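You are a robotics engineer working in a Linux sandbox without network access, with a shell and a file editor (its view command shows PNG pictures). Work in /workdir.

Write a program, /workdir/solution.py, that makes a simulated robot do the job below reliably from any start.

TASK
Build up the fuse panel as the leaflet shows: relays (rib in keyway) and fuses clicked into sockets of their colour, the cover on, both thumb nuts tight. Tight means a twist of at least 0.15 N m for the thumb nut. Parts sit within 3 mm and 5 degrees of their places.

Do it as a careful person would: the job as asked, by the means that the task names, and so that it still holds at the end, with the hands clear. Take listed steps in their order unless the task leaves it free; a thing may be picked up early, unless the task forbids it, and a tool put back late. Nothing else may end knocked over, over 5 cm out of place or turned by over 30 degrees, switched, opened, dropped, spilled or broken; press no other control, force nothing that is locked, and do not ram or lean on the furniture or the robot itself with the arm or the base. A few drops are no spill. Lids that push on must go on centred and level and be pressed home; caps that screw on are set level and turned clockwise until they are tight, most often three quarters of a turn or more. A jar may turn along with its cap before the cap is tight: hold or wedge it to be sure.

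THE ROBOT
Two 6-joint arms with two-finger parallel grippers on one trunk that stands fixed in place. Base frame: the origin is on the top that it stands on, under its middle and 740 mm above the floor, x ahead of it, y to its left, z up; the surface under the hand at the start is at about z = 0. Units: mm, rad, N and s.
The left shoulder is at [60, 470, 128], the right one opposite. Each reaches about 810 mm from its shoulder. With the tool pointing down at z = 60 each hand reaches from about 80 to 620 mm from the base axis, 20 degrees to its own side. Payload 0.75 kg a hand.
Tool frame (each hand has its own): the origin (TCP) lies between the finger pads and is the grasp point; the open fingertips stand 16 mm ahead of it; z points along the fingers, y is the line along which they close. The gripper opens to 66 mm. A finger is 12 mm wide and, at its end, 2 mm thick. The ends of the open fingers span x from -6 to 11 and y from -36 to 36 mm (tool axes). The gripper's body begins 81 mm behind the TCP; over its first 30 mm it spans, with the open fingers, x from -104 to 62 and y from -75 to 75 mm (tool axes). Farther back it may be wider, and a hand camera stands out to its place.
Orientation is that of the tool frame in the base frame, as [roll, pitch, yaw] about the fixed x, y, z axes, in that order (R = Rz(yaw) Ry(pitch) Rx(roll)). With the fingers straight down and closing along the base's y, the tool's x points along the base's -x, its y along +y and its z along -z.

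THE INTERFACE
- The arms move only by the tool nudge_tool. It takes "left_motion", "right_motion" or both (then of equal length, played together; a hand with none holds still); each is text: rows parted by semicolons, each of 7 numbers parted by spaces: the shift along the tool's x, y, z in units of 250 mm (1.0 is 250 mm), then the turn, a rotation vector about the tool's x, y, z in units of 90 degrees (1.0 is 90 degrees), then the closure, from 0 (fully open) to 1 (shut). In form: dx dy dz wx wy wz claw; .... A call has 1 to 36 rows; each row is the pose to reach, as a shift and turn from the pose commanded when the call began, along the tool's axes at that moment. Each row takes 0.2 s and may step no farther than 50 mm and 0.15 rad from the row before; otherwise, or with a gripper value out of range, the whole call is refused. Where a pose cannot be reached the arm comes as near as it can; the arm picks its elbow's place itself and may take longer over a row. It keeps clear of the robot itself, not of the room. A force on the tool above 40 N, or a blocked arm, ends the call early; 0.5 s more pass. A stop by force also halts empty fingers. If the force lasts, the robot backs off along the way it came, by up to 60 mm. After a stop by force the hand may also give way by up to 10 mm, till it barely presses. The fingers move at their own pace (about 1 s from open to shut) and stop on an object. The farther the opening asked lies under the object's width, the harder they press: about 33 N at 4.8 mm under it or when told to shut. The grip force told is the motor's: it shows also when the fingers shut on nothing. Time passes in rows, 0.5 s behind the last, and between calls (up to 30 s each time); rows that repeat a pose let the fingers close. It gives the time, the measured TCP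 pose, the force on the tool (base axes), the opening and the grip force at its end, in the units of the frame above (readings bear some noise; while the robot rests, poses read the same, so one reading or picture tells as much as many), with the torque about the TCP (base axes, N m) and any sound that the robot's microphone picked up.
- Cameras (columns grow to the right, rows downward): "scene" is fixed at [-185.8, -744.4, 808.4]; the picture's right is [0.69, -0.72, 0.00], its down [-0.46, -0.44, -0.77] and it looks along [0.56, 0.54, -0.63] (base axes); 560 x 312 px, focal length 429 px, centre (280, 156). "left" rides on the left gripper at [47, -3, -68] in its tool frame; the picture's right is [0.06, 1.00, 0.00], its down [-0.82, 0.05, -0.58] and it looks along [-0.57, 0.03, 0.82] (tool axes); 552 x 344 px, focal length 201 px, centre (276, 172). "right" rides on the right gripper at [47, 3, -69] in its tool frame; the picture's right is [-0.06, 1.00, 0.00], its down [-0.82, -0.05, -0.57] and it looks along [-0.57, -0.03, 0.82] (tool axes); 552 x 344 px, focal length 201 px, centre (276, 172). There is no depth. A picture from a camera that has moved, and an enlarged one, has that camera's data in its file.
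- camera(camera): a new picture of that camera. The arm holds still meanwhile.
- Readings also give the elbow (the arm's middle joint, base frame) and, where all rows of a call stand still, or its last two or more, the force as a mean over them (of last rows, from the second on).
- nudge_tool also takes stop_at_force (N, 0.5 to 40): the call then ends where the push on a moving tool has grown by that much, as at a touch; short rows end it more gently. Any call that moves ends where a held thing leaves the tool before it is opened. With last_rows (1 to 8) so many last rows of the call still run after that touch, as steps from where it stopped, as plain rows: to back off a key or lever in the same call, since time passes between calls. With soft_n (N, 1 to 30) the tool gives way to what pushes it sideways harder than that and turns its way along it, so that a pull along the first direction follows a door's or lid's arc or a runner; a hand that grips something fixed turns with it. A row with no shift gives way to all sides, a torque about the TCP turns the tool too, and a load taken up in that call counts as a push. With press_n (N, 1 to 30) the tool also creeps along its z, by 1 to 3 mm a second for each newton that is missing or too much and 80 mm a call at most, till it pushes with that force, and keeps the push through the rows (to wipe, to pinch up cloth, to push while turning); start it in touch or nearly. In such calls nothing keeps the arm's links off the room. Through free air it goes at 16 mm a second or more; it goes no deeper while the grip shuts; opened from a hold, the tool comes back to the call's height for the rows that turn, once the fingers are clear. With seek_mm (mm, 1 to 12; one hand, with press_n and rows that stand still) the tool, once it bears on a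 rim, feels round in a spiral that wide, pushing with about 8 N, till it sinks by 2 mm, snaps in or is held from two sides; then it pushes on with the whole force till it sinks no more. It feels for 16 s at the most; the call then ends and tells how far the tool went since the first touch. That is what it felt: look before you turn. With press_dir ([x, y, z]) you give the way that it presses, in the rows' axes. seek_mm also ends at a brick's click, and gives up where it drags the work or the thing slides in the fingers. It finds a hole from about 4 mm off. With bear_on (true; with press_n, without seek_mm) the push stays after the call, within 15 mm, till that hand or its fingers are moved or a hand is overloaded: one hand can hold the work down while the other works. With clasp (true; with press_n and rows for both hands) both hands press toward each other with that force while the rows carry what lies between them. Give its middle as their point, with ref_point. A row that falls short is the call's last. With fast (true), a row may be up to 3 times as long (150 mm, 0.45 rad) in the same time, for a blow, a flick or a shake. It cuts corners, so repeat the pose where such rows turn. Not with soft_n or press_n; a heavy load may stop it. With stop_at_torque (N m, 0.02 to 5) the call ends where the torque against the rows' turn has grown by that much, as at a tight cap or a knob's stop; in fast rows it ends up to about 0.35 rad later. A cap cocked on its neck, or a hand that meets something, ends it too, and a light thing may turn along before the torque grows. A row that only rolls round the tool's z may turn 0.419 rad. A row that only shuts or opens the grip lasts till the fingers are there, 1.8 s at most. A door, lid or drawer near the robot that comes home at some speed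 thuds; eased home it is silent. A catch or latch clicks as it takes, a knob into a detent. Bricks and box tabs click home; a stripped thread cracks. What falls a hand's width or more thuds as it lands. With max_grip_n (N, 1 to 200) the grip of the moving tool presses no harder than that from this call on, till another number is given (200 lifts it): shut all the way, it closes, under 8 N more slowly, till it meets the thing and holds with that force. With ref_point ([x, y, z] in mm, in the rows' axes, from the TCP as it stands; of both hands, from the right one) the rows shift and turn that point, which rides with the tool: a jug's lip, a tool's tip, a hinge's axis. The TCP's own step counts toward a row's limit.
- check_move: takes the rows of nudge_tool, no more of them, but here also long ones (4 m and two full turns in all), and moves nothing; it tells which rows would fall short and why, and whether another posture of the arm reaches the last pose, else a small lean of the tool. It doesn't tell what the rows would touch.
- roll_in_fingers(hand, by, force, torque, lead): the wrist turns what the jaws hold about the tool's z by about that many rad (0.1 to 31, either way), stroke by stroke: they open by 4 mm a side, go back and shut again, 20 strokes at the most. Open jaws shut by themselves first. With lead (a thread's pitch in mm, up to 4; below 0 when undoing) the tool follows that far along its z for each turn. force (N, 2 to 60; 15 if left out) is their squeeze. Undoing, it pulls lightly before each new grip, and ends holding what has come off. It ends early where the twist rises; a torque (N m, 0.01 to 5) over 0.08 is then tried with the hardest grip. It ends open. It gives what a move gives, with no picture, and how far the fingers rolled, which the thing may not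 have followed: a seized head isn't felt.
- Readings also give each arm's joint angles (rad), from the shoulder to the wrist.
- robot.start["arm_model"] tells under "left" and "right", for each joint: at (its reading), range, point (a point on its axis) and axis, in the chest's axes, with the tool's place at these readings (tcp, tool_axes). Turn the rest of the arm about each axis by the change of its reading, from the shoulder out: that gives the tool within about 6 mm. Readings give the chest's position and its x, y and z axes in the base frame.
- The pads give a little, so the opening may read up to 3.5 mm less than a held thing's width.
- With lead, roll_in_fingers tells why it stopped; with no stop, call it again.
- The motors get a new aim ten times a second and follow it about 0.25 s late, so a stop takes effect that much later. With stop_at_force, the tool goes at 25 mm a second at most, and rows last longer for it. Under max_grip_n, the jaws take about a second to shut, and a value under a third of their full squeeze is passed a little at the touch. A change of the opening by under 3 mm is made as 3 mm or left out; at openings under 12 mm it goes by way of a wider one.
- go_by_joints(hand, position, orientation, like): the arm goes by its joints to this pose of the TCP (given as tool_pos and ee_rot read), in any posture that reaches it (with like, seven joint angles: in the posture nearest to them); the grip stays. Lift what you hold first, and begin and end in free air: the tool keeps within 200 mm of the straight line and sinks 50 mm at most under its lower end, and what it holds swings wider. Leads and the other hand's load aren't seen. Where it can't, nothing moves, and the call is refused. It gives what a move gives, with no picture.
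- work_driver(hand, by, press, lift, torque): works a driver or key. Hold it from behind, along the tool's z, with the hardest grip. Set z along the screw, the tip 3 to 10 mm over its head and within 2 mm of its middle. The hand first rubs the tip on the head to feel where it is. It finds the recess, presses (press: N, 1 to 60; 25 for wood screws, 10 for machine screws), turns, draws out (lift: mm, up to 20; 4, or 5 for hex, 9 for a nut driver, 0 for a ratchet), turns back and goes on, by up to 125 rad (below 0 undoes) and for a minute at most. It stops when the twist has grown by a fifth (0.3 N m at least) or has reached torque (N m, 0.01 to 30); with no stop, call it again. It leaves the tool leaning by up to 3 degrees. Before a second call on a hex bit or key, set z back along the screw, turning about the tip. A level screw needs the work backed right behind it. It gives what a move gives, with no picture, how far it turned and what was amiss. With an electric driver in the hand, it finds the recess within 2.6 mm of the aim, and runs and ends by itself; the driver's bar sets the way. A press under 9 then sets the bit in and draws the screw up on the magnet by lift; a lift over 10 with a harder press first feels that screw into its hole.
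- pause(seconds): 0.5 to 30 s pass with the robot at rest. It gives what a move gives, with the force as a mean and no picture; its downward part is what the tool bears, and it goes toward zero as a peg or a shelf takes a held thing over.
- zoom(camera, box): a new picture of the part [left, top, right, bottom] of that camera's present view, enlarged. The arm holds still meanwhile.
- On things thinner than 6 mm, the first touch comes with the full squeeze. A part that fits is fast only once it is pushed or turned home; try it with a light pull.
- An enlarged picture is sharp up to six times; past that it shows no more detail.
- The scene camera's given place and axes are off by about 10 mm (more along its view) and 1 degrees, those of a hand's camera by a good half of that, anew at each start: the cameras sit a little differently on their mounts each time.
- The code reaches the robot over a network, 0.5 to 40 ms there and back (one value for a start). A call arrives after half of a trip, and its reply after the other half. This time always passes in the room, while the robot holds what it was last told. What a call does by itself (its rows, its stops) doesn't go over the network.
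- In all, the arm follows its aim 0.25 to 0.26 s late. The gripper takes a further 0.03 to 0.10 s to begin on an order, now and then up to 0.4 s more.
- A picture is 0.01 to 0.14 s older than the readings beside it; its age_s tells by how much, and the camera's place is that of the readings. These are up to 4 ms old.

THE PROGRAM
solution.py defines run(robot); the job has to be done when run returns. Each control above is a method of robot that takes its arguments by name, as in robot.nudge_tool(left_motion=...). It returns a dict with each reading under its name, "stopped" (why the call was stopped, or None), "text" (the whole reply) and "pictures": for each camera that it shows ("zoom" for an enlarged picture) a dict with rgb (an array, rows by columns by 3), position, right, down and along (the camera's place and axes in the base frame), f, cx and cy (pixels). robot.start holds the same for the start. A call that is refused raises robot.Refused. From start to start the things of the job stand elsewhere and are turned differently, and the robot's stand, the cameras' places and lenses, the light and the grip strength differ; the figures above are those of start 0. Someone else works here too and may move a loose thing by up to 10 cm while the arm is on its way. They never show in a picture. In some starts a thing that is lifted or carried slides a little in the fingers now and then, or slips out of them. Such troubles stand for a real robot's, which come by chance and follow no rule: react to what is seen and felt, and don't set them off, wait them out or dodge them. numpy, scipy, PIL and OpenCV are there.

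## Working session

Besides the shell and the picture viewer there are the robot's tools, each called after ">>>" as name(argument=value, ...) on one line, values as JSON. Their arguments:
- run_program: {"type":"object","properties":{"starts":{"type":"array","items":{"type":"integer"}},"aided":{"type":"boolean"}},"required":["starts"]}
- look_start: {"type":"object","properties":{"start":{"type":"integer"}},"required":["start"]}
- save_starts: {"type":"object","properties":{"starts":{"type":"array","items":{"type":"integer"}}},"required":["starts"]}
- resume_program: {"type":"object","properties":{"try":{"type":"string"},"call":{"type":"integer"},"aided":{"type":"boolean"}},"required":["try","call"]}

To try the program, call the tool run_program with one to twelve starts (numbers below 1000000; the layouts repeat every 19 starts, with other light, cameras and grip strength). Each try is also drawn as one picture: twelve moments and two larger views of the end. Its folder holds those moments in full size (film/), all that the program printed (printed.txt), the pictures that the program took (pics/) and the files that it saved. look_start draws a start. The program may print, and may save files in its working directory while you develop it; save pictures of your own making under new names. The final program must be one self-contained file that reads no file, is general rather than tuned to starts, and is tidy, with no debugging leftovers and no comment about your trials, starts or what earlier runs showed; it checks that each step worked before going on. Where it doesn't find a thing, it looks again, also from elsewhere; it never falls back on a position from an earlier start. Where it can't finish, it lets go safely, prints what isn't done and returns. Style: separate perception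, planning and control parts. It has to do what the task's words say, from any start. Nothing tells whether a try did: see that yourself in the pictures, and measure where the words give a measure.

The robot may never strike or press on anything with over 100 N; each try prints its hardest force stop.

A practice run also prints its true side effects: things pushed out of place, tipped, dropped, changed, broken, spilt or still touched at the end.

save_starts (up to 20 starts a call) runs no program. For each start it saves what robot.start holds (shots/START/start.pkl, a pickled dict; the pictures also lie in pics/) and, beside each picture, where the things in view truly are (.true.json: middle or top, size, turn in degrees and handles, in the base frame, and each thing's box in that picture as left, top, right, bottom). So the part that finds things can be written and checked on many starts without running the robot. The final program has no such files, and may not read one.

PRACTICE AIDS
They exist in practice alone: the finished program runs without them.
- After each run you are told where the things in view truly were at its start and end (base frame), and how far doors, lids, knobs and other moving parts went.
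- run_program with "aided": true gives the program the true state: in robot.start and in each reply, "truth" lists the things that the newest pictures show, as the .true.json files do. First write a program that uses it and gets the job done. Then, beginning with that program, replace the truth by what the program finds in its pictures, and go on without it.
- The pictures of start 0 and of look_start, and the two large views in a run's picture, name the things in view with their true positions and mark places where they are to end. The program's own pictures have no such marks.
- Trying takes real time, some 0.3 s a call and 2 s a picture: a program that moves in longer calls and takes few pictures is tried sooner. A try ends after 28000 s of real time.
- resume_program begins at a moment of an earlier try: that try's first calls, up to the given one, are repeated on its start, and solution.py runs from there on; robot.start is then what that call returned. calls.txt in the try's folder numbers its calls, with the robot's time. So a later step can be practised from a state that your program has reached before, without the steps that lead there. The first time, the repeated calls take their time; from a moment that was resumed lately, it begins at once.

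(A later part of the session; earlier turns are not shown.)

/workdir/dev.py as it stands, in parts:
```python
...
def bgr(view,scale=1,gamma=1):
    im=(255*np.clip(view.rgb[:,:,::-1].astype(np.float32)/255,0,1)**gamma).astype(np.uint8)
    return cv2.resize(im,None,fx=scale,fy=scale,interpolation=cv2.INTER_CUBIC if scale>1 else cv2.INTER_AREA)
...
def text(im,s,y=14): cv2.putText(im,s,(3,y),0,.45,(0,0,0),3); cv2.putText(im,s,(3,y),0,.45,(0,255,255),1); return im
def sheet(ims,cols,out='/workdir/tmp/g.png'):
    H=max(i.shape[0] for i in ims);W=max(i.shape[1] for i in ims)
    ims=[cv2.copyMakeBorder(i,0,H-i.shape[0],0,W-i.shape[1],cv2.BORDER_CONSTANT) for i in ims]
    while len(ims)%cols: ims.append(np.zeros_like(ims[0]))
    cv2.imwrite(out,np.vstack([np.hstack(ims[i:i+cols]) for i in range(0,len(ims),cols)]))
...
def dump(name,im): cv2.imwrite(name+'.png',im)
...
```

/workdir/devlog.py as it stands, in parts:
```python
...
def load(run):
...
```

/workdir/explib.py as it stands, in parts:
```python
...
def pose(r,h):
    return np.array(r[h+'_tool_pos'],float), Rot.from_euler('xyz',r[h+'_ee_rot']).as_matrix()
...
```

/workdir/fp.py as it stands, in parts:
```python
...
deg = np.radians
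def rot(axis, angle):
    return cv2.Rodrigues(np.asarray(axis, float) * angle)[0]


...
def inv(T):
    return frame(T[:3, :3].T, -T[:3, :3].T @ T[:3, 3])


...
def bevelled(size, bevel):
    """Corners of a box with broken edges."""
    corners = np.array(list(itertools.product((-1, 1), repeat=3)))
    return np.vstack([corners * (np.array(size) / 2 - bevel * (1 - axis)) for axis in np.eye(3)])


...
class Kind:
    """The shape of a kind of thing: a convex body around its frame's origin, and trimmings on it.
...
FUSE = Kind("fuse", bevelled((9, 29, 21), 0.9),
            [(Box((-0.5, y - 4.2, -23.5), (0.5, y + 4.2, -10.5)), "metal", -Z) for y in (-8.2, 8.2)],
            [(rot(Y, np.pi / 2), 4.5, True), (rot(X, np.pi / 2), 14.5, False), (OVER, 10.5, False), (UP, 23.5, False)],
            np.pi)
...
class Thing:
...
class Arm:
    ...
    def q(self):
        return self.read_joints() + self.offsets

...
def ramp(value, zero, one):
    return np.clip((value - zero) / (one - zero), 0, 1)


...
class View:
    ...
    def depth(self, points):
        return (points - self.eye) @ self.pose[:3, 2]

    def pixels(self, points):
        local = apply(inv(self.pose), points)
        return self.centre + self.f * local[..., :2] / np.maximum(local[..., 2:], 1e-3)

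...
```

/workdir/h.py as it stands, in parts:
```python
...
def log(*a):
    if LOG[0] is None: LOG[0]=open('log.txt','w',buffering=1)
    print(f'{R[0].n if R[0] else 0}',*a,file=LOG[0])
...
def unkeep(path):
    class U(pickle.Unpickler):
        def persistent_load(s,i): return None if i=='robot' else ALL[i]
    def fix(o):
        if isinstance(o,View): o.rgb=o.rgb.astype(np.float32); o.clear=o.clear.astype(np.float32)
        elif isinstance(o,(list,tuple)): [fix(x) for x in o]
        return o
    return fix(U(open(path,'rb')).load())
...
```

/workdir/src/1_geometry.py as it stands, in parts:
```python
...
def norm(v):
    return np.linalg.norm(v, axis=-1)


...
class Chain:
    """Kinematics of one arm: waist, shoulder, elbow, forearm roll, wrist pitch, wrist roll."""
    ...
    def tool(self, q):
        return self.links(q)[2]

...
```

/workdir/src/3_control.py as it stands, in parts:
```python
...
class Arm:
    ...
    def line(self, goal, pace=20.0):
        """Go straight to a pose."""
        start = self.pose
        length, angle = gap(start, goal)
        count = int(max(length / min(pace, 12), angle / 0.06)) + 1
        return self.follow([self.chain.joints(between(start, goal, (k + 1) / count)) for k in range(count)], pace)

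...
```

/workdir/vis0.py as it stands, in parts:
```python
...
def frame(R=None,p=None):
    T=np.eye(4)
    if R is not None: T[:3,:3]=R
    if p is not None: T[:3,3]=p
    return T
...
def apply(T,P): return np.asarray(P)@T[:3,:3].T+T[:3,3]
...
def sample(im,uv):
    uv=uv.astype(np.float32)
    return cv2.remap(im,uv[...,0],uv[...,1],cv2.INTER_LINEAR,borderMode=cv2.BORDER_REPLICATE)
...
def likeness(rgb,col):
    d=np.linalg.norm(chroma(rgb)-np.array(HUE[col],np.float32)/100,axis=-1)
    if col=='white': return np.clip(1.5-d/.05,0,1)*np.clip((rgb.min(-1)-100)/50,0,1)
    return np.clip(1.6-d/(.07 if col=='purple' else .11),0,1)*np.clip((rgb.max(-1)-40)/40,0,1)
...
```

View /workdir/tmp/g.png

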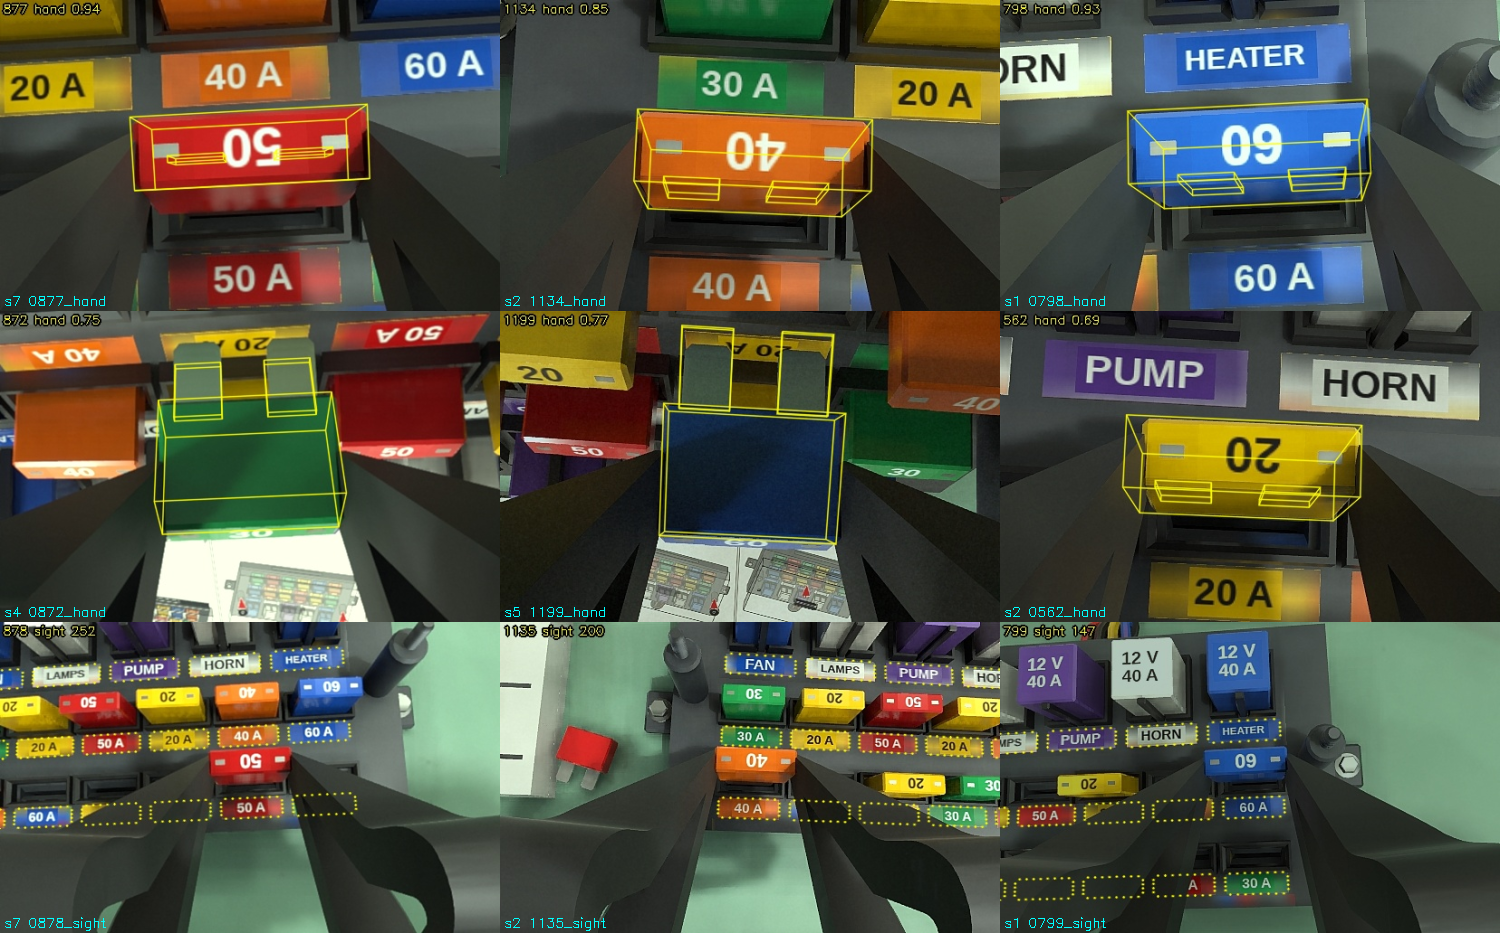

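```bash
cd /workdir; awk '$1>=1134 && $1<=1162' runs/030_start2/log.txt | cut -c1-200; cat > t8.py <<'E'
from h import *
run,s,a,b=map(int,sys.argv[1:5]); d=f'runs/{run:03d}_start{s}/'
S=unkeep(d+'sends.pkl')
for n,side,aim,read,F,T,off in S:
    if a<=n<=b:
        ch=Chain([60,470 if side=='left' else -470,128]); q=read+off
        print(n,ch.tool(q)[:3,3].round(1),'q',q.round(2),'lead',((aim-read)*1000).round(0),F)
E
python3 t8.py 30 2 1134 1146
```

```text
1134   hand 0.85 [-0.8 -0.2 -0.2] [-0.1  0.2  0.2]
1135   labels 200 0.90 [-0.4 -0.5  0.1] [-0.   0.   0.1]
1143    settle x7 [-0.  -0.8 -0.2] F [-0.5 -3.  -1.8]
1145    press 10 z 70.2 moved [ 0.8 -2.3 -0. ] F [-0.5  3.  11.3] w 27.8
1146    press 0 z 70.2 moved [ 0.  -0.2  0.2] F [-1.7  2.7  1.3] w 27.8
1146   push_in False [ 0.8 -2.7 13.1] [-0.6 -0.1 -0.3] z0 57.3
1151   hand 0.90 [ 0.   0.1 -0. ] [0.2 0.3 0.1]
1152   labels 195 0.89 [-0.3 -0.6 -0. ] [-0.   0.   0.1]
1159    settle x6 [ 0.1 -0.  -0.3] F [-0.6 -3.9 -1.6]
1161    press 10 z 70.3 moved [ 0.7 -2.1 -0. ] F [-2.1  4.7 14.6] w 27.8
1162    press 0 z 70.3 moved [ 0.2  0.2 -0.1] F [-1.   3.6  1.5] w 27.8
1162   push_in False [ 0.8 -2.1 13. ] [-0.3  0.1 -0.4] z0 57.2
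1136 [215.5 145.6  77.5] q [-1.49  0.12  2.14  0.87  1.03  1.11] lead [-8. -0. -3.  8.  5. -3.] [-0.3 -0.4  1.4]
1137 [214.6 145.5  75.2] q [-1.5   0.13  2.14  0.87  1.03  1.11] lead [-7. -6. -3.  6.  5. -2.] [0.7 0.6 0.1]
1138 [214.2 145.1  75.5] q [-1.5   0.13  2.14  0.87  1.03  1.11] lead [ -5. -21.  -2.   4.   4.  -2.] [ 0.  -1.1 -1.3]
1139 [215.3 146.   75.5] q [-1.5   0.13  2.14  0.87  1.03  1.11] lead [ -0. -23.  -3.  -1.   3.  -1.] [ 0.1 -1.3 -1.1]
1140 [214.9 146.6  75.1] q [-1.5   0.13  2.14  0.87  1.03  1.11] lead [ -4. -26.  -2.   4.   1.  -4.] [-0.1 -2.8 -2. ]
1141 [214.9 146.6  75.2] q [-1.5   0.13  2.14  0.87  1.04  1.11] lead [ -5. -29.  -2.   8.   1.  -7.] [ 0.2 -2.3 -1.7]
1142 [214.9 146.2  75.6] q [-1.5   0.12  2.14  0.87  1.03  1.11] lead [ -6. -30.  -1.  10.  -2.  -7.] [-0.3 -1.5 -0.5]
1143 [214.6 145.   76.3] q [-1.5   0.12  2.14  0.88  1.03  1.1 ] lead [ -4. -32.  -0.   4.  -2.   2.] [-0.5 -3.  -1.8]
1144 [215.4 143.5  70.2] q [-1.5   0.14  2.15  0.89  1.01  1.08] lead [ 1.  4.  2. -1. -3. -2.] [-3.5  2.9 11.6]
1145 [215.4 143.5  70.3] q [-1.5   0.14  2.15  0.89  1.01  1.08] lead [ -0.  -1.   2. -22.  -9.  10.] [-0.5  3.  11.3]
1146 [215.4 143.3  70.5] q [-1.5   0.14  2.15  0.89  1.01  1.08] lead [ -2. -10.  -8.   6.   2.  -4.] [-1.7  2.7  1.3]
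```

```bash
cd /workdir; export OMP_NUM_THREADS=1 OPENBLAS_NUM_THREADS=1; mkdir -p tmp/hands; for s in 0 1 2 3 4 5 6 7; do for f in runs/030_start$s/hand*.pkl; do cp $f tmp/hands/s${s}_$(basename $f); done; done; ls tmp/hands | wc -l; cat > t9.py <<'E'
from h import *
ims=[]
for n in sys.argv[1:]:
    views,thing,grip=unkeep(f'tmp/hands/{n}.pkl')
    gs=[]
    for v in views:
        L=cv2.GaussianBlur(np.log(v.rgb+12),(0,0),1.3); gs.append(np.stack([norm(cv2.Sobel(L,-1,1,0)/8),norm(cv2.Sobel(L,-1,0,1)/8)],-1))
    g=np.min(gs,0); e=np.uint8(np.clip(np.dstack([g[...,0],g[...,1],g[...,1]])/0.08,0,1)*255)
    ims.append(np.hstack([bgr(views[0]),bgr(views[1]),e]))
cv2.imwrite('tmp/g.png',np.vstack(ims)); print(ims[0].shape)
E
python3 t9.py s7_hand0877 s4_hand0872 s2_hand0562
```

```text
176
(344, 1656, 3)
```

View /workdir/tmp/g.png

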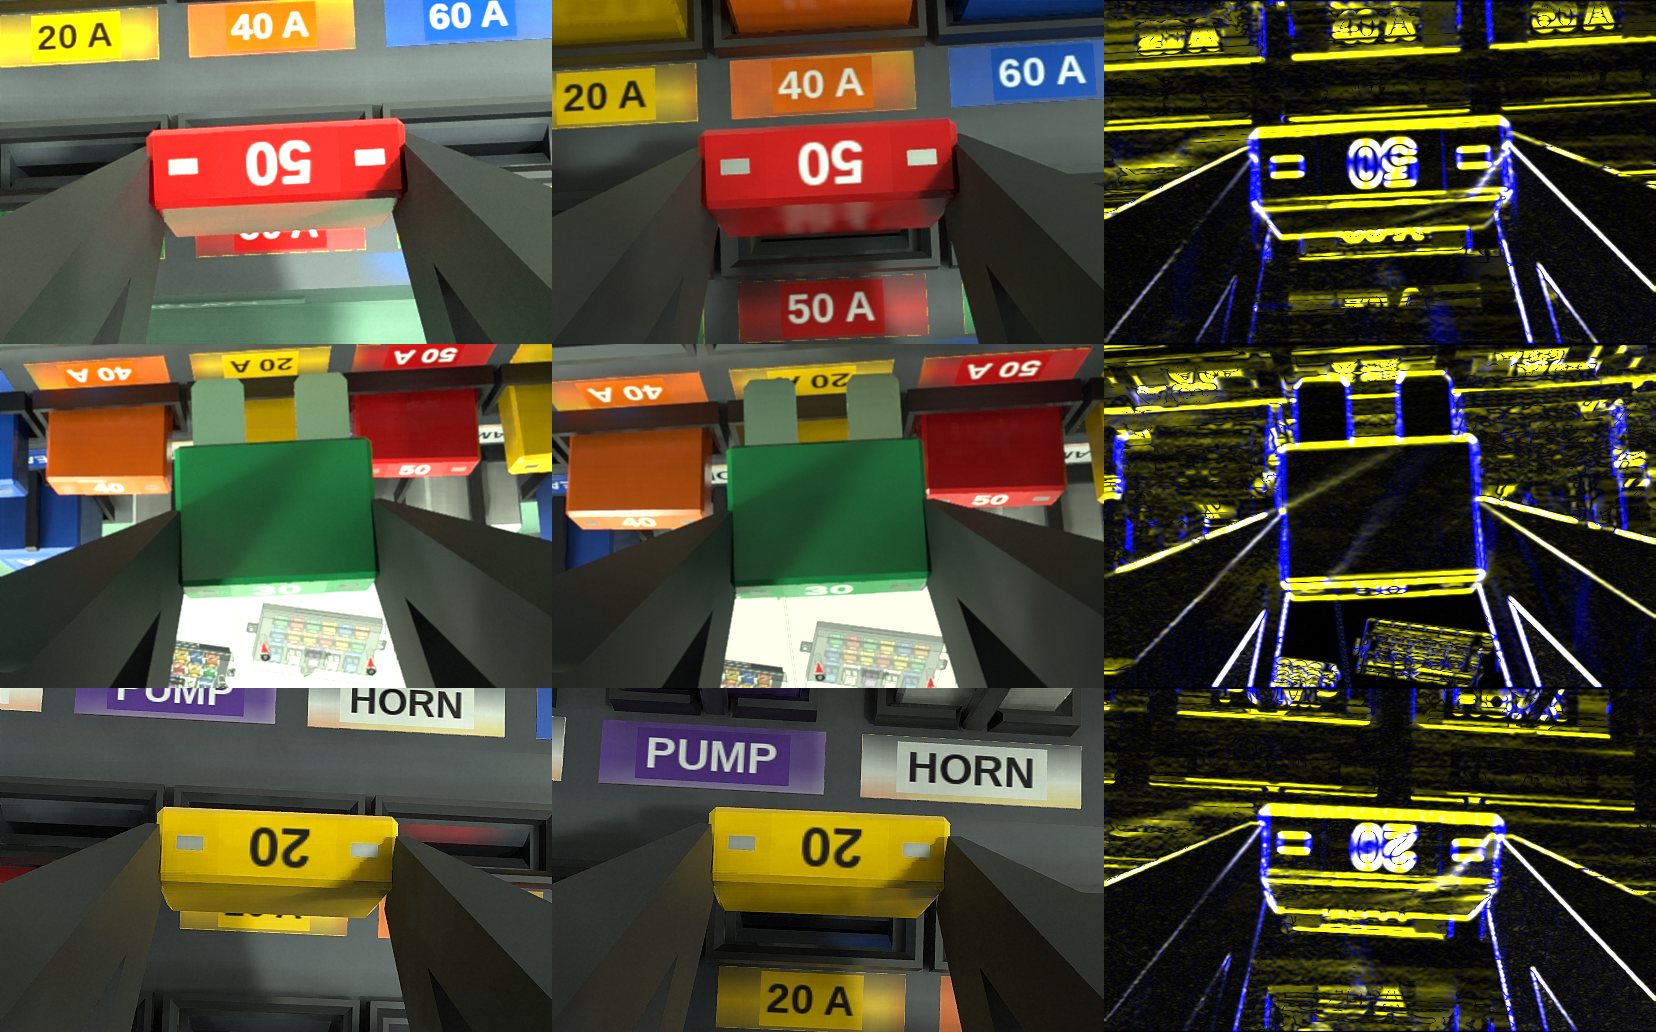

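```bash
cd /workdir; export OMP_NUM_THREADS=1 OPENBLAS_NUM_THREADS=1; cat > hf.py <<'E'
from h import *
from scipy.spatial import ConvexHull

@functools.cache
def creases(kind, step=2.0):
    """Points along the edges of a kind's body and trimmings: place, direction, and the normals of the two faces."""
    rows = []
    for corners in [kind.body] + [box.corners() for box, _, _ in kind.trimmings if kind is FUSE]:
        hull = ConvexHull(corners)
        for one, others in enumerate(hull.neighbors):
            for other in others[others > one]:
                normals = hull.equations[[one, other], :3]
                a, b = corners[np.intersect1d(hull.simplices[one], hull.simplices[other])]
                count = round(norm(b - a) / step) * (normals[0] @ normals[1] < 0.9)
                rows += [(a + (b - a) * (k + 0.5) / count, (b - a) / norm(b - a), *normals) for k in range(count)]
    return tuple(np.array(column, np.float32) for column in zip(*rows))

def lasting_edges(views):
    """Thin edges that all the views have in common, upright ones and level ones; strong ones count 1."""
    maps = []
    for upright in (1, 0):
        slopes = []
        for view in views:
            smooth = cv2.GaussianBlur(np.log(view.rgb + 12), (0, 0), 1.2 + 1.3 * (1 - upright), sigmaY=1.2 + 0.6 * upright)
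            slopes.append(norm(cv2.Sobel(smooth, -1, upright, 1 - upright)) / 8)
        slope = np.min(slopes, 0)
        crest = slope >= cv2.dilate(slope, np.ones((3 - 2 * upright, 1 + 2 * upright)))
        maps.append(crest * slope ** 2 / (slope ** 2 + 0.013 ** 2))
    return maps

def fit_in_hand2(views, thing, grip):
    lens = copy.copy(views[-1])
    lens.pose = inv(lens.tool) @ lens.pose
    edges, scale = lasting_edges(views), lens.f / lens.depth(grip[:3, 3])
    points, tangents, *normals = creases(thing.kind)
    level = abs(tangents @ grip[1, :3]) > 0.7
    sight = (grip[:3, 3] - lens.eye) * [1, 0, 1]
    sight /= norm(sight)
    axes = np.array([np.cross(Y, sight), Y, sight])
    half = thing.kind.size / 2 - 0.3

    def rate(turn, shifts, maps):
        R = rot(Y, turn) @ grip[:3, :3]
        places = grip[:3, 3] + shifts @ axes
        toward = ((lens.eye - places) @ R)[:, None].astype(np.float32) - points
        seen = np.logical_or(*((toward * normal).sum(-1) > 0 for normal in normals))
        ends = np.array([(side * half - points) / (toward + 1e-6) for side in (-1, 1)])
        seen &= (ends.min(0).max(-1) > ends.max(0).min(-1)) | (ends.max(0).min(-1) < 0.02)
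        uv = lens.pixels(places[:, None] + points @ R.T)
        found = np.where(level, sample(maps[1], uv), sample(maps[0], uv))
        odd = np.minimum(norm(shifts / [3, 0.8, 1.5]) ** 2 + (turn / deg(4)) ** 2, 9 + norm(shifts / [6, 0.8, 3]) ** 2)
        return ((found - 0.3) * seen).sum(1) - 0.5 * odd, (found * seen).sum(1) / seen.sum(1)

    best = [(0, 0, 0.0, np.zeros(3))]
    for blur, keep, steps, counts in ((0.5, 6, (4, 0.7, 0.8, 3), (6, 14, 2, 1)), (0.3, 3, (1.5, 0.3, 0.3, 1), (2, 2, 2, 2)), (0.18, 1, (0.6, 0.12, 0.15, 0.4), (2, 2, 1, 2))):
        maps = [np.minimum(cv2.GaussianBlur(one, (0, 0), blur * scale) * 2.5 * blur * scale, 1) for one in edges]
        turns, *lines = [np.arange(-n, n + 1) * step for step, n in zip(steps, counts)]
        grid, found = np.stack(np.meshgrid(*lines), -1).reshape(-1, 3), []
        for (_, _, turn, shift), by in itertools.product(best, deg(turns)):
            merit, share = rate(turn + by, shift + grid, maps)
            k = merit.argmax()
            found.append((merit[k], share[k], turn + by, shift + grid[k]))
        best = sorted(found, key=lambda one: -one[0])[:keep]
    merit, share, turn, shift = best[0]
    global LAST; LAST=(merit,np.degrees(turn),shift)
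    return frame(rot(Y, turn) @ grip[:3, :3], grip[:3, 3] + shift @ axes), share

def overlay(views,thing,g,tag):
    v=copy.copy(views[-1]); v.pose=inv(v.tool)@v.pose; im=bgr(v)
    pts,_,n1,n2=creases(thing.kind); to=apply(inv(g),v.eye)-pts; seen=((to*n1).sum(1)>0)|((to*n2).sum(1)>0)
    for u in v.pixels(apply(g,pts[seen])): cv2.circle(im,tuple(np.int32(u*16)),20,(255,0,255),-1,cv2.LINE_AA,4)
    return text(im,tag)
if __name__=='__main__':
    ims=[]
    for n in sys.argv[1:]:
        views,thing,grip=unkeep(f'tmp/hands/{n}.pkl'); t=time.time()
        g,s=fit_in_hand2(views,thing,grip); print(n,f'{s:.2f} {LAST[0]:.0f} turn {LAST[1]:.1f}',LAST[2].round(1),f'{time.time()-t:.1f}s')
        ims.append(overlay(views,thing,g,n))
    sheet(ims,3)
E
python3 hf.py s7_hand0877 s4_hand0872 s2_hand0562 s2_hand1134 s1_hand0798 s5_hand1199
```

```text
s7_hand0877 0.75 55 turn 0.0 [-0.4 -0.2 -1.4] 0.8s
s4_hand0872 0.60 51 turn -0.2 [-0.1  0.2 -2.8] 0.8s
s2_hand0562 0.77 55 turn -0.9 [0.  0.1 5.8] 0.8s
s2_hand1134 0.77 56 turn 0.2 [-0.8  0.  -0.4] 0.8s
s1_hand0798 0.78 61 turn -0.9 [ 0.3  0.  -0.6] 0.8s
s5_hand1199 0.64 56 turn -4.4 [-1.1 -0.3 -1.6] 0.8s
```

View /workdir/tmp/g.png

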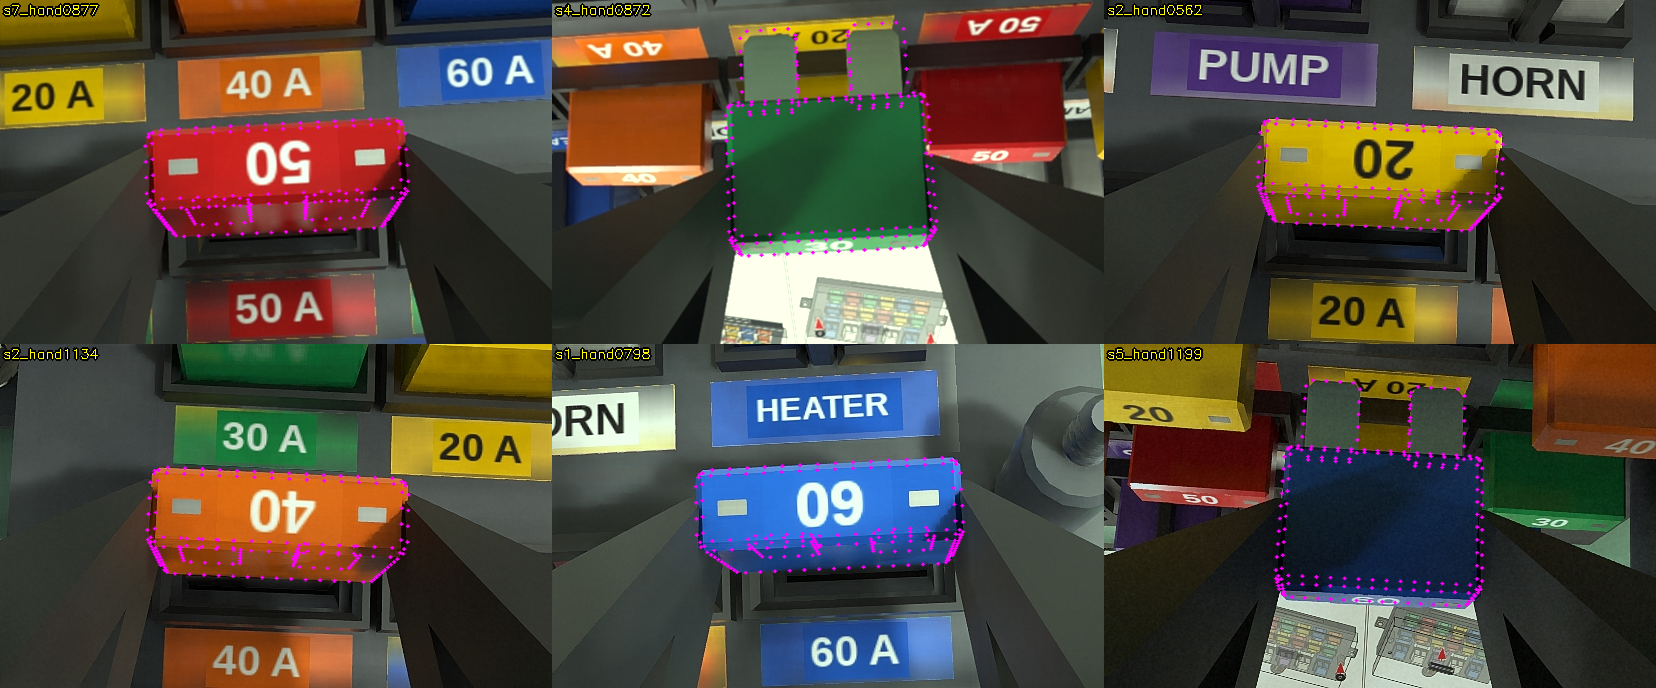

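```bash
cd /workdir; export OMP_NUM_THREADS=1 OPENBLAS_NUM_THREADS=1; python3 -c "
import json;t=json.load(open('shots/0/pics/000_scene.true.json'));t=t if isinstance(t,list) else list(t.values())[0];print([x for x in t if 'fuse' in str(x)][0])"; cat > t10.py <<'E'
import hf
from hf import *
import multiprocessing as mp
def one(f):
    views,thing,grip=unkeep(f)
    if thing.kind not in(FUSE,RELAY): return
    if not any(gap(inv(h.tool),grip)[0]<1e-3 for h in FITTING_HOLDS[thing.kind]): return
    g,s=fit_in_hand2(views,thing,grip); eye=apply(inv(grip)@inv(views[-1].tool),views[-1].eye)
    return f.split('/')[-1][:-4].replace('hand',''),thing.kind.name[0]+thing.colour[:2],views[-1].pose[1,3]>0,np.degrees(np.arccos(eye[2]/norm(eye))),s,*hf.LAST
if __name__=='__main__':
    R=[r for r in mp.Pool(2).map(one,sorted(glob.glob('tmp/hands/*.pkl'))) if r]
    pickle.dump(R,open('tmp/hf.pkl','wb'))
    for k in 'fr':
        for lo,hi in((0,25),(25,55),(55,100)):
            A=np.array([[r[4],r[6],*r[7]] for r in R if r[1][0]==k and lo<=r[3]<hi])
            if len(A): print(k,lo,hi,len(A),'median',np.median(A,0).round(2),'mad',np.median(abs(A-np.median(A,0)),0).round(2),'min share',A[:,0].min().round(2))
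    for r in R:
        if abs(r[6])>3.5 or abs(r[7][0])>2 or abs(r[7][2])>3 or r[4]<.5: print(r[0],r[1],f'a{r[3]:.0f} sh {r[4]:.2f} turn {r[6]:.1f}',r[7].round(1))
E
python3 t10.py
```

```text
f 0 25 72 median [ 0.76 -0.25 -0.57  0.   -0.4 ] mad [0.03 0.45 0.43 0.15 0.6 ] min share 0.6
f 55 100 14 median [ 0.6  -4.2  -0.12  0.   -1.3 ] mad [0.02 1.25 0.91 0.3  1.  ] min share 0.56
r 0 25 34 median [ 0.54 -1.4   0.    0.    0.  ] mad [0.02 0.4  0.53 0.15 0.7 ] min share 0.5
r 25 55 3 median [ 0.59 25.5  -1.4   0.   -1.4 ] mad [0.   0.   0.12 0.   1.2 ] min share 0.55
r 55 100 6 median [ 0.54 -1.6  -0.67  0.08 -1.3 ] mad [0.01 0.8  0.43 0.1  0.7 ] min share 0.51
s0_0606 fye a17 sh 0.68 turn -3.8 [-1.2  0.2 -1.4]
s0_0731 for a17 sh 0.66 turn -3.4 [-0.3 -0.8  3.4]
s0_0849 fre a17 sh 0.67 turn -10.5 [-1.3  0.5 -0.6]
s0_0911 fre a17 sh 0.63 turn -10.8 [-1.3  0.5 -1. ]
s0_0974 fye a17 sh 0.65 turn -5.9 [-1.8  0.2 -1. ]
s0_1162 fgr a17 sh 0.63 turn -12.0 [-2.1  0.3  0.8]
s0_1224 for a17 sh 0.63 turn -10.2 [-1.3  0.5  0.2]
s1_0152 rpu a9 sh 0.51 turn -5.0 [-1.9 -0.3  0. ]
s1_0223 rpu a31 sh 0.59 turn 25.5 [-1.4  0.  -1.4]
s1_0442 rwh a31 sh 0.59 turn 25.5 [-2.4  0.4 -3. ]
s1_0641 rbl a31 sh 0.55 turn 26.4 [-1.3  0.  -0.2]
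s2_0562 fye a13 sh 0.77 turn -0.9 [0.  0.1 5.8]
s3_0334 rpu a13 sh 0.55 turn -1.2 [ 2.3 -0.2 -0.2]
s4_0162 rpu a16 sh 0.50 turn -1.5 [-0.1 -0.2  0. ]
s4_0218 rwh a16 sh 0.52 turn 11.0 [ 6.3 -0.4  0.2]
s4_1130 for a71 sh 0.58 turn -4.0 [-0.1 -0.3  0. ]
s4_1289 fye a71 sh 0.56 turn 4.2 [-0.2 -0.3  0.8]
s5_0469 fye a20 sh 0.64 turn -7.8 [-1.9  0.8 -2. ]
s5_0526 fye a72 sh 0.63 turn -4.0 [ 0.9 -0.3  0.4]
s5_0569 fgr a72 sh 0.65 turn -5.0 [-0.5 -0.3  0.6]
s5_0825 fre a15 sh 0.64 turn -9.0 [-1.5 -0.5  1. ]
s5_0886 fgr a15 sh 0.63 turn -25.2 [-3.4 -0.2 -2.8]
s5_0954 for a72 sh 0.61 turn -4.9 [-0.7 -0.2 -2. ]
s5_1135 fye a71 sh 0.60 turn -5.6 [-1.7  0.4 -1.8]
s5_1199 fbl a72 sh 0.64 turn -4.4 [-1.1 -0.3 -1.6]
s6_0473 fye a75 sh 0.58 turn -5.8 [ 1.1  0.  -2. ]
s6_0544 fye a18 sh 0.60 turn -17.9 [-2.4  0.5  0. ]
s6_0603 fgr a75 sh 0.57 turn -5.3 [1. 0. 0.]
s6_0788 fre a18 sh 0.63 turn -8.4 [-0.7 -0.6  2. ]
s7_0241 rwh a73 sh 0.51 turn -1.0 [-2.7  0.  -1.6]
s7_0823 for a74 sh 0.59 turn -4.9 [ 0.9  0.  -0.6]Traceback (most recent call last):
  File "<string>", line 2, in <module>
    import json;t=json.load(open('shots/0/pics/000_scene.true.json'));t=t if isinstance(t,list) else list(t.values())[0];print([x for x in t if 'fuse' in str(x)][0])
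                                                                                                                                           ^
TypeError: 'float' object is not iterable
```

```bash
cd /workdir; export OMP_NUM_THREADS=1 OPENBLAS_NUM_THREADS=1; python3 hf.py s0_hand0849 s0_hand1162 s5_hand0886 s6_hand0544 s1_hand0223 s4_hand0218 s4_hand0162 s7_hand0241 s6_hand0603 >/dev/null; python3 -c "
import json;t=json.load(open('shots/0/pics/000_scene.true.json'));print([str(x)[:260] for v in t.values() if isinstance(v,list) for x in v if 'fuse' in str(x) or 'relay' in str(x)][::6])"
```

```text
["{'name': 'blue relay', 'centre': [440.0, 61.0, 14.0], 'size': [28.0, 31.0, 36.0], 'yaw': -157.0, 'tilt': 90, 'foot_top_z': [0.0, 28.0], 'box': [221, 143, 231, 157]}", "{'name': 'red blade fuse', 'centre': [489.0, 251.0, 5.0], 'size': [29.0, 9.0, 34.0], 'yaw': -48.0, 'tilt': 90, 'foot_top_z': [0.0, 9.0], 'box': [196, 118, 206, 126]}", "{'name': 'yellow blade fuse', 'centre': [162.0, 84.0, 5.0], 'size': [29.0, 9.0, 34.0], 'yaw': 104.0, 'tilt': 90, 'foot_top_z': [0.0, 9.0], 'box': [134, 189, 150, 201]}"]
```

View /workdir/tmp/g.png

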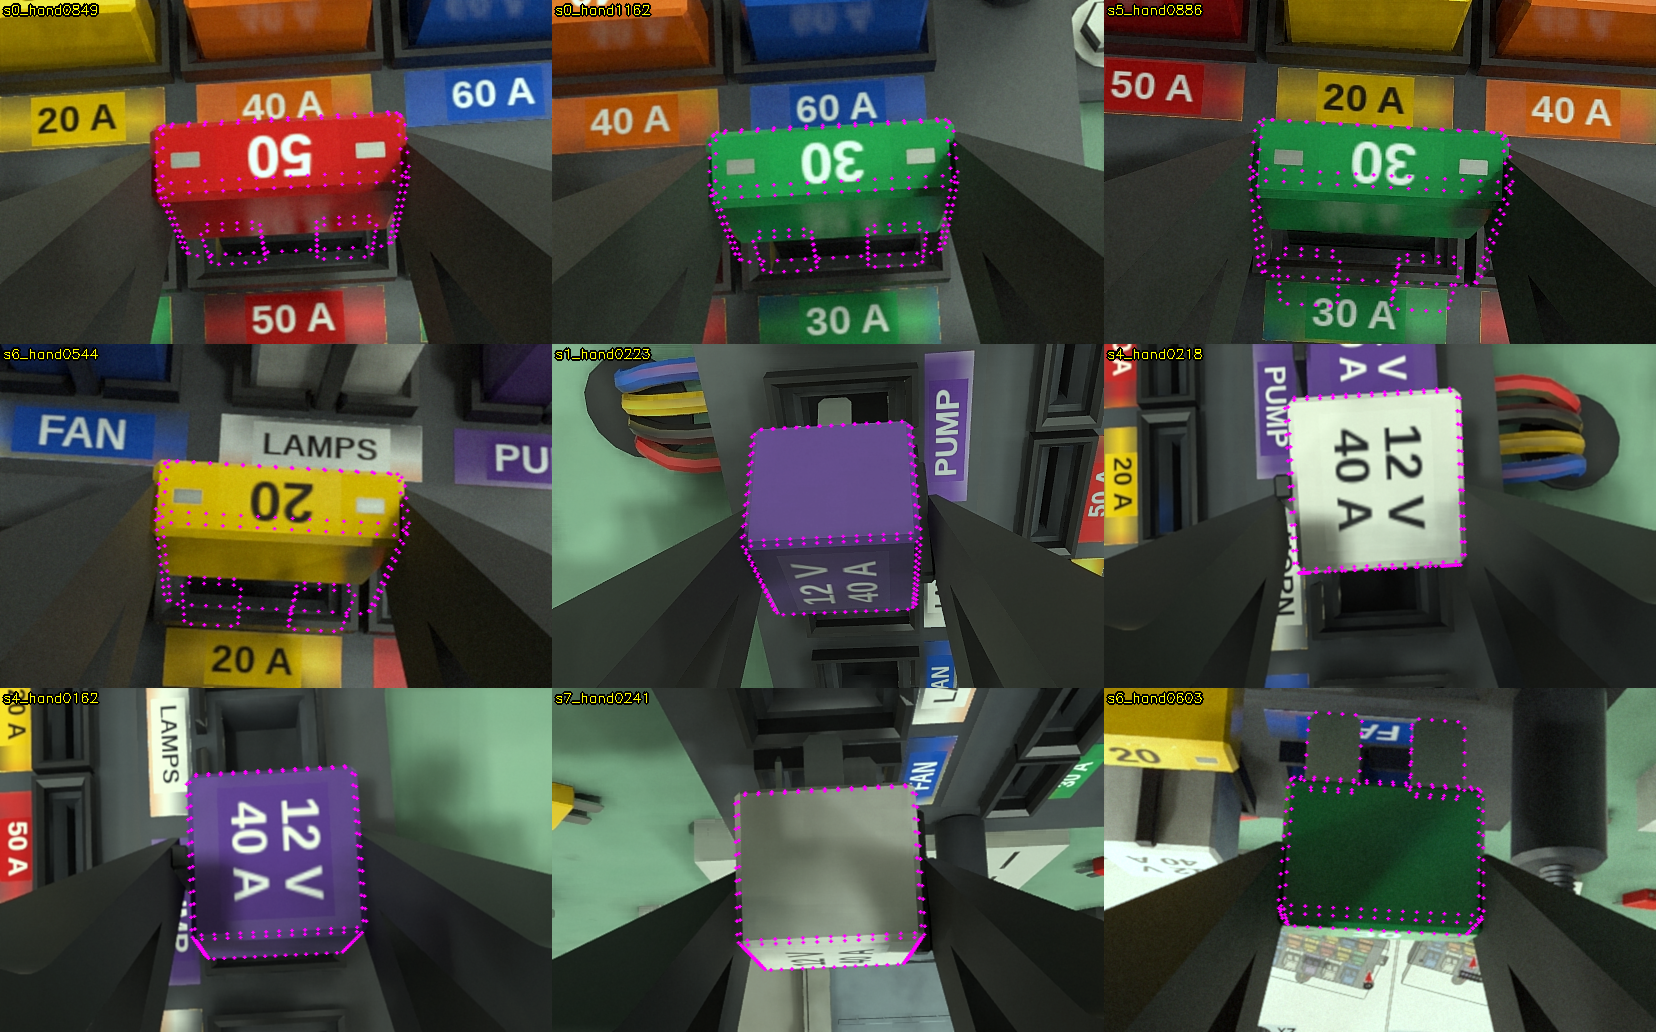

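```bash
cd /workdir; export OMP_NUM_THREADS=1 OPENBLAS_NUM_THREADS=1; python3 - <<'E'
s=open('hf.py').read()
s=s.replace('''        found = np.where(level, sample(maps[1], uv), sample(maps[0], uv))
''','''        found = np.where(level, sample(maps[1], uv), sample(maps[0], uv))
        found = found * np.where(of_body, sample(coloured, uv), 0.7)
        seen = seen * norm(np.cross(toward, tangents)) / norm(toward)
''').replace('''    half = thing.kind.size / 2 - 0.3
''','''    half = thing.kind.size / 2 - 0.3
    of_body = (abs(points) < half + 0.4).all(1)
    coloured = np.mean([likeness(view.rgb, thing.colour, 0.5) for view in views], 0)
    coloured = 0.4 + 0.6 * ramp(cv2.dilate(cv2.blur(coloured, (5, 5)), np.ones((int(2 * scale) | 1,) * 2)), 0.1, 0.6)
''').replace("(found - 0.3)","(found - 0.35)")
open('hf.py','w').write(s)
E
python3 t10.py; cat > t11.py <<'E'
import hf
from hf import *
R=pickle.load(open('tmp/hf.pkl','rb'))
names=[r[0] for r in R if r[1][0]=='f' and r[3]>55][:6]
ims=[]
for n in names:
    views,thing,grip=unkeep(f"tmp/hands/{n.replace('_','_hand')}.pkl"); g,s=fit_in_hand2(views,thing,grip)
    v=copy.copy(views[-1]); v.pose=inv(v.tool)@v.pose
    # rectify onto the front face plane
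    sgn=np.sign(apply(inv(g),v.eye)[0]); ys,zs=np.meshgrid(np.arange(-17,17,1/14),np.arange(16,-27,-1/14))
    P=np.stack([np.where(zs>-10.5,sgn*4.5,sgn*.5),ys,zs],-1); im=np.uint8(np.clip(sample(v.rgb,v.pixels(apply(g,P)))[...,::-1]*1.3,0,255)).copy()
    for z in(10.5,9.6,-9.6,-10.5,-23.5): cv2.line(im,(200,int((16-z)*14)),(280,int((16-z)*14)),(255,0,255),1)
    for y in(14.5,13.6,-13.6,-14.5): cv2.line(im,(int((17+y)*14),260),(int((17+y)*14),300),(255,0,255),1)
    for y in(12.4,4,-4,-12.4): cv2.line(im,(int((17+y)*14),440),(int((17+y)*14),480),(255,0,255),1)
    ims.append(im)
sheet(ims[::2],3)
E
python3 t11.py
```

```text
f 0 25 72 median [ 0.79  0.   -0.43  0.   -0.8 ] mad [0.02 0.2  0.32 0.15 0.6 ] min share 0.62
f 55 100 14 median [ 0.58  0.9  -0.03 -0.15 -0.3 ] mad [0.02 2.3  0.73 0.25 0.7 ] min share 0.53
r 0 25 34 median [ 0.55 -1.    0.    0.   -0.1 ] mad [0.01 0.5  0.45 0.15 0.9 ] min share 0.5
r 25 55 3 median [ 0.59 25.5  -1.52  0.   -1.8 ] mad [0.01 0.   0.12 0.   0.4 ] min share 0.56
r 55 100 6 median [ 0.55 -2.   -0.44  0.15 -0.8 ] mad [0.03 0.5  0.21 0.1  0.5 ] min share 0.49
s0_1224 for a17 sh 0.62 turn -10.2 [-1.3  0.5  0.2]
s1_0223 rpu a31 sh 0.60 turn 25.5 [-1.4  0.  -1.4]
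s1_0442 rwh a31 sh 0.59 turn 25.5 [-2.4  0.4 -3. ]
s1_0641 rbl a31 sh 0.56 turn 25.2 [-1.5  0.  -1.8]
s2_0280 rpu a73 sh 0.59 turn 5.0 [-0.3  0.2  0. ]
s2_0562 fye a13 sh 0.80 turn -0.9 [0.  0.  5.8]
s3_0334 rpu a13 sh 0.56 turn 0.0 [ 2.3 -0.3 -1.4]
s4_0218 rwh a16 sh 0.54 turn 11.0 [ 6.3 -0.4  0.2]
s4_1130 for a71 sh 0.56 turn 4.0 [-0.3 -0.4  0.4]
s5_0569 fgr a72 sh 0.60 turn -5.6 [-0.6 -0.3  0.2]
s5_1199 fbl a72 sh 0.59 turn -3.6 [-1.1 -0.2 -1. ]
s5_1287 fbl a71 sh 0.58 turn 3.7 [-0.9  0.3 -1.2]
s6_0603 fgr a75 sh 0.53 turn -5.3 [ 1.  -0.2  0.4]
s7_0241 rwh a73 sh 0.49 turn -2.5 [-2.6  0.2 -0.6]
s7_0467 fre a75 sh 0.62 turn 8.6 [1.1 0.2 0. ]
s7_0517 for a75 sh 0.60 turn 8.6 [ 1.7  0.  -0.2]
```

View /workdir/tmp/g.png

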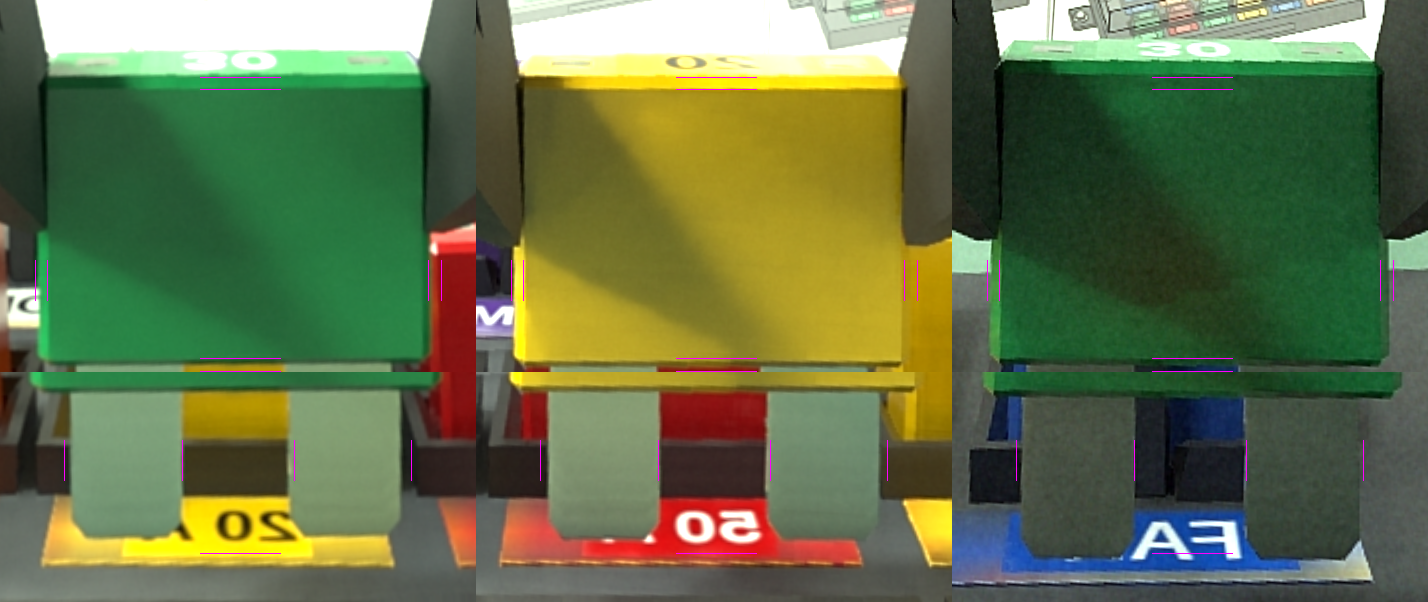

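```bash
cd /workdir; export OMP_NUM_THREADS=1 OPENBLAS_NUM_THREADS=1; sed -i 's/for box, _, _ in kind.trimmings if kind is FUSE/for box, _, _ in kind.trimmings if kind.name == "fuse"/' hf.py; cat > t12.py <<'E'
import hf
from hf import *
import multiprocessing as mp
R=pickle.load(open('tmp/hf.pkl','rb'))
def sel(k,lo,hi,n): x=[r[0] for r in R if r[1][0]==k and lo<=r[3]<hi]; return [unkeep(f"tmp/hands/{n.replace('_','_hand')}.pkl") for n in x[::max(1,len(x)//n)][:n]]
D={'f':[sel('f',0,25,5),sel('f',55,100,7)],'r':[sel('r',0,25,5),sel('r',25,100,7)]}
def one(a):
    k,H,b=a
    if k=='f': kind=Kind('fuse',bevelled((9,29,H),b),[(Box((-.5,y-4,H/2-34),(.5,y+4,-H/2)),'metal',-Z) for y in(-8,8)],[],0)
    else: kind=Kind('relay',bevelled((28,28,H),b),[],[],0)
    out=[]
    for S in D[k]:
        A=[]
        for views,thing,grip in S:
            g,s=fit_in_hand2(views,Thing(kind,thing.colour,None),grip); A.append([s,hf.LAST[1],*hf.LAST[2]])
        A=np.array(A); out.append(f'{A[:,0].mean():.3f} turn {np.median(A[:,1]):.1f}/{np.median(abs(A[:,1]-np.median(A[:,1]))):.1f} a {np.median(A[:,2]):.1f} d {np.median(A[:,4]):.1f}')
    return a,out
if __name__=='__main__':
    for r in mp.Pool(2).imap(one,[('f',H,b) for H in(21,21.5,22,22.5) for b in(.7,.9,1.1)]+[('r',H,b) for H in(24,25,26) for b in(.6,.9,1.2)]): print(*r)
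E
python3 t12.py
```

```text
('f', 21, 0.7) ['0.845 turn -0.2/0.4 a -0.8 d 0.4', '0.614 turn 4.9/3.1 a -0.1 d 0.4']
('f', 21, 0.9) ['0.796 turn 0.0/0.3 a -0.7 d -0.8', '0.589 turn 0.9/2.8 a -0.4 d -0.2']
('f', 21, 1.1) ['0.683 turn -0.6/1.2 a -0.6 d 0.0', '0.534 turn -0.2/5.0 a -0.4 d -1.6']
('f', 21.5, 0.7) ['0.844 turn 0.0/0.4 a -0.8 d 0.6', '0.687 turn -0.6/0.0 a -0.4 d 0.0']
('f', 21.5, 0.9) ['0.800 turn 0.2/0.2 a -0.8 d -0.6', '0.648 turn -0.6/0.3 a -0.4 d -0.6']
('f', 21.5, 1.1) ['0.699 turn 0.6/0.6 a -0.3 d -1.8', '0.557 turn -1.2/0.4 a -0.3 d -1.4']
('f', 22, 0.7) ['0.848 turn 0.4/0.2 a -0.8 d 0.8', '0.670 turn -0.9/0.3 a -0.2 d 0.6']
('f', 22, 0.9) ['0.802 turn 0.4/0.2 a -0.8 d -0.4', '0.639 turn -0.6/0.4 a -0.2 d 0.0']
('f', 22, 1.1) ['0.693 turn 0.6/1.0 a -0.3 d -0.2', '0.544 turn -0.4/0.6 a -0.2 d -0.8']
('f', 22.5, 0.7) ['0.845 turn 0.4/0.2 a -0.8 d 1.0', '0.604 turn 3.6/1.0 a -0.4 d 1.0']
('f', 22.5, 0.9) ['0.801 turn 0.6/0.4 a -0.8 d 0.0', '0.582 turn -0.3/1.0 a -0.2 d 1.0']
('f', 22.5, 1.1) ['0.693 turn 0.9/0.3 a -0.3 d -1.8', '0.539 turn 0.6/0.4 a -0.1 d 0.4']
('r', 24, 0.6) ['0.551 turn -0.3/0.9 a 0.0 d -0.2', '0.575 turn 5.0/7.5 a -0.7 d -1.4']
('r', 24, 0.9) ['0.669 turn -0.4/0.0 a 0.0 d -0.6', '0.637 turn -2.1/0.4 a -1.4 d -2.0']
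('r', 24, 1.2) ['0.650 turn 0.0/0.2 a 0.0 d -2.0', '0.616 turn -2.1/0.4 a -1.3 d -3.0']
('r', 25, 0.6) ['0.557 turn 0.6/1.6 a -0.1 d 0.2', '0.579 turn 5.2/6.1 a -1.4 d 0.2']
('r', 25, 0.9) ['0.673 turn -0.2/0.2 a -0.1 d 0.0', '0.688 turn 0.2/0.4 a -1.3 d -1.0']
('r', 25, 1.2) ['0.651 turn 0.0/0.0 a -0.1 d -1.4', '0.655 turn 0.6/0.6 a -1.3 d -2.4']
('r', 26, 0.6) ['0.555 turn 0.0/0.6 a -0.1 d 1.0', '0.561 turn 4.4/2.9 a -1.5 d 1.4']
('r', 26, 0.9) ['0.675 turn 0.0/0.2 a -0.2 d 0.4', '0.624 turn 3.1/0.7 a -1.5 d -1.0']
('r', 26, 1.2) ['0.646 turn 0.6/0.0 a -0.2 d -1.0', '0.597 turn 3.0/5.1 a -1.2 d 0.4']
```

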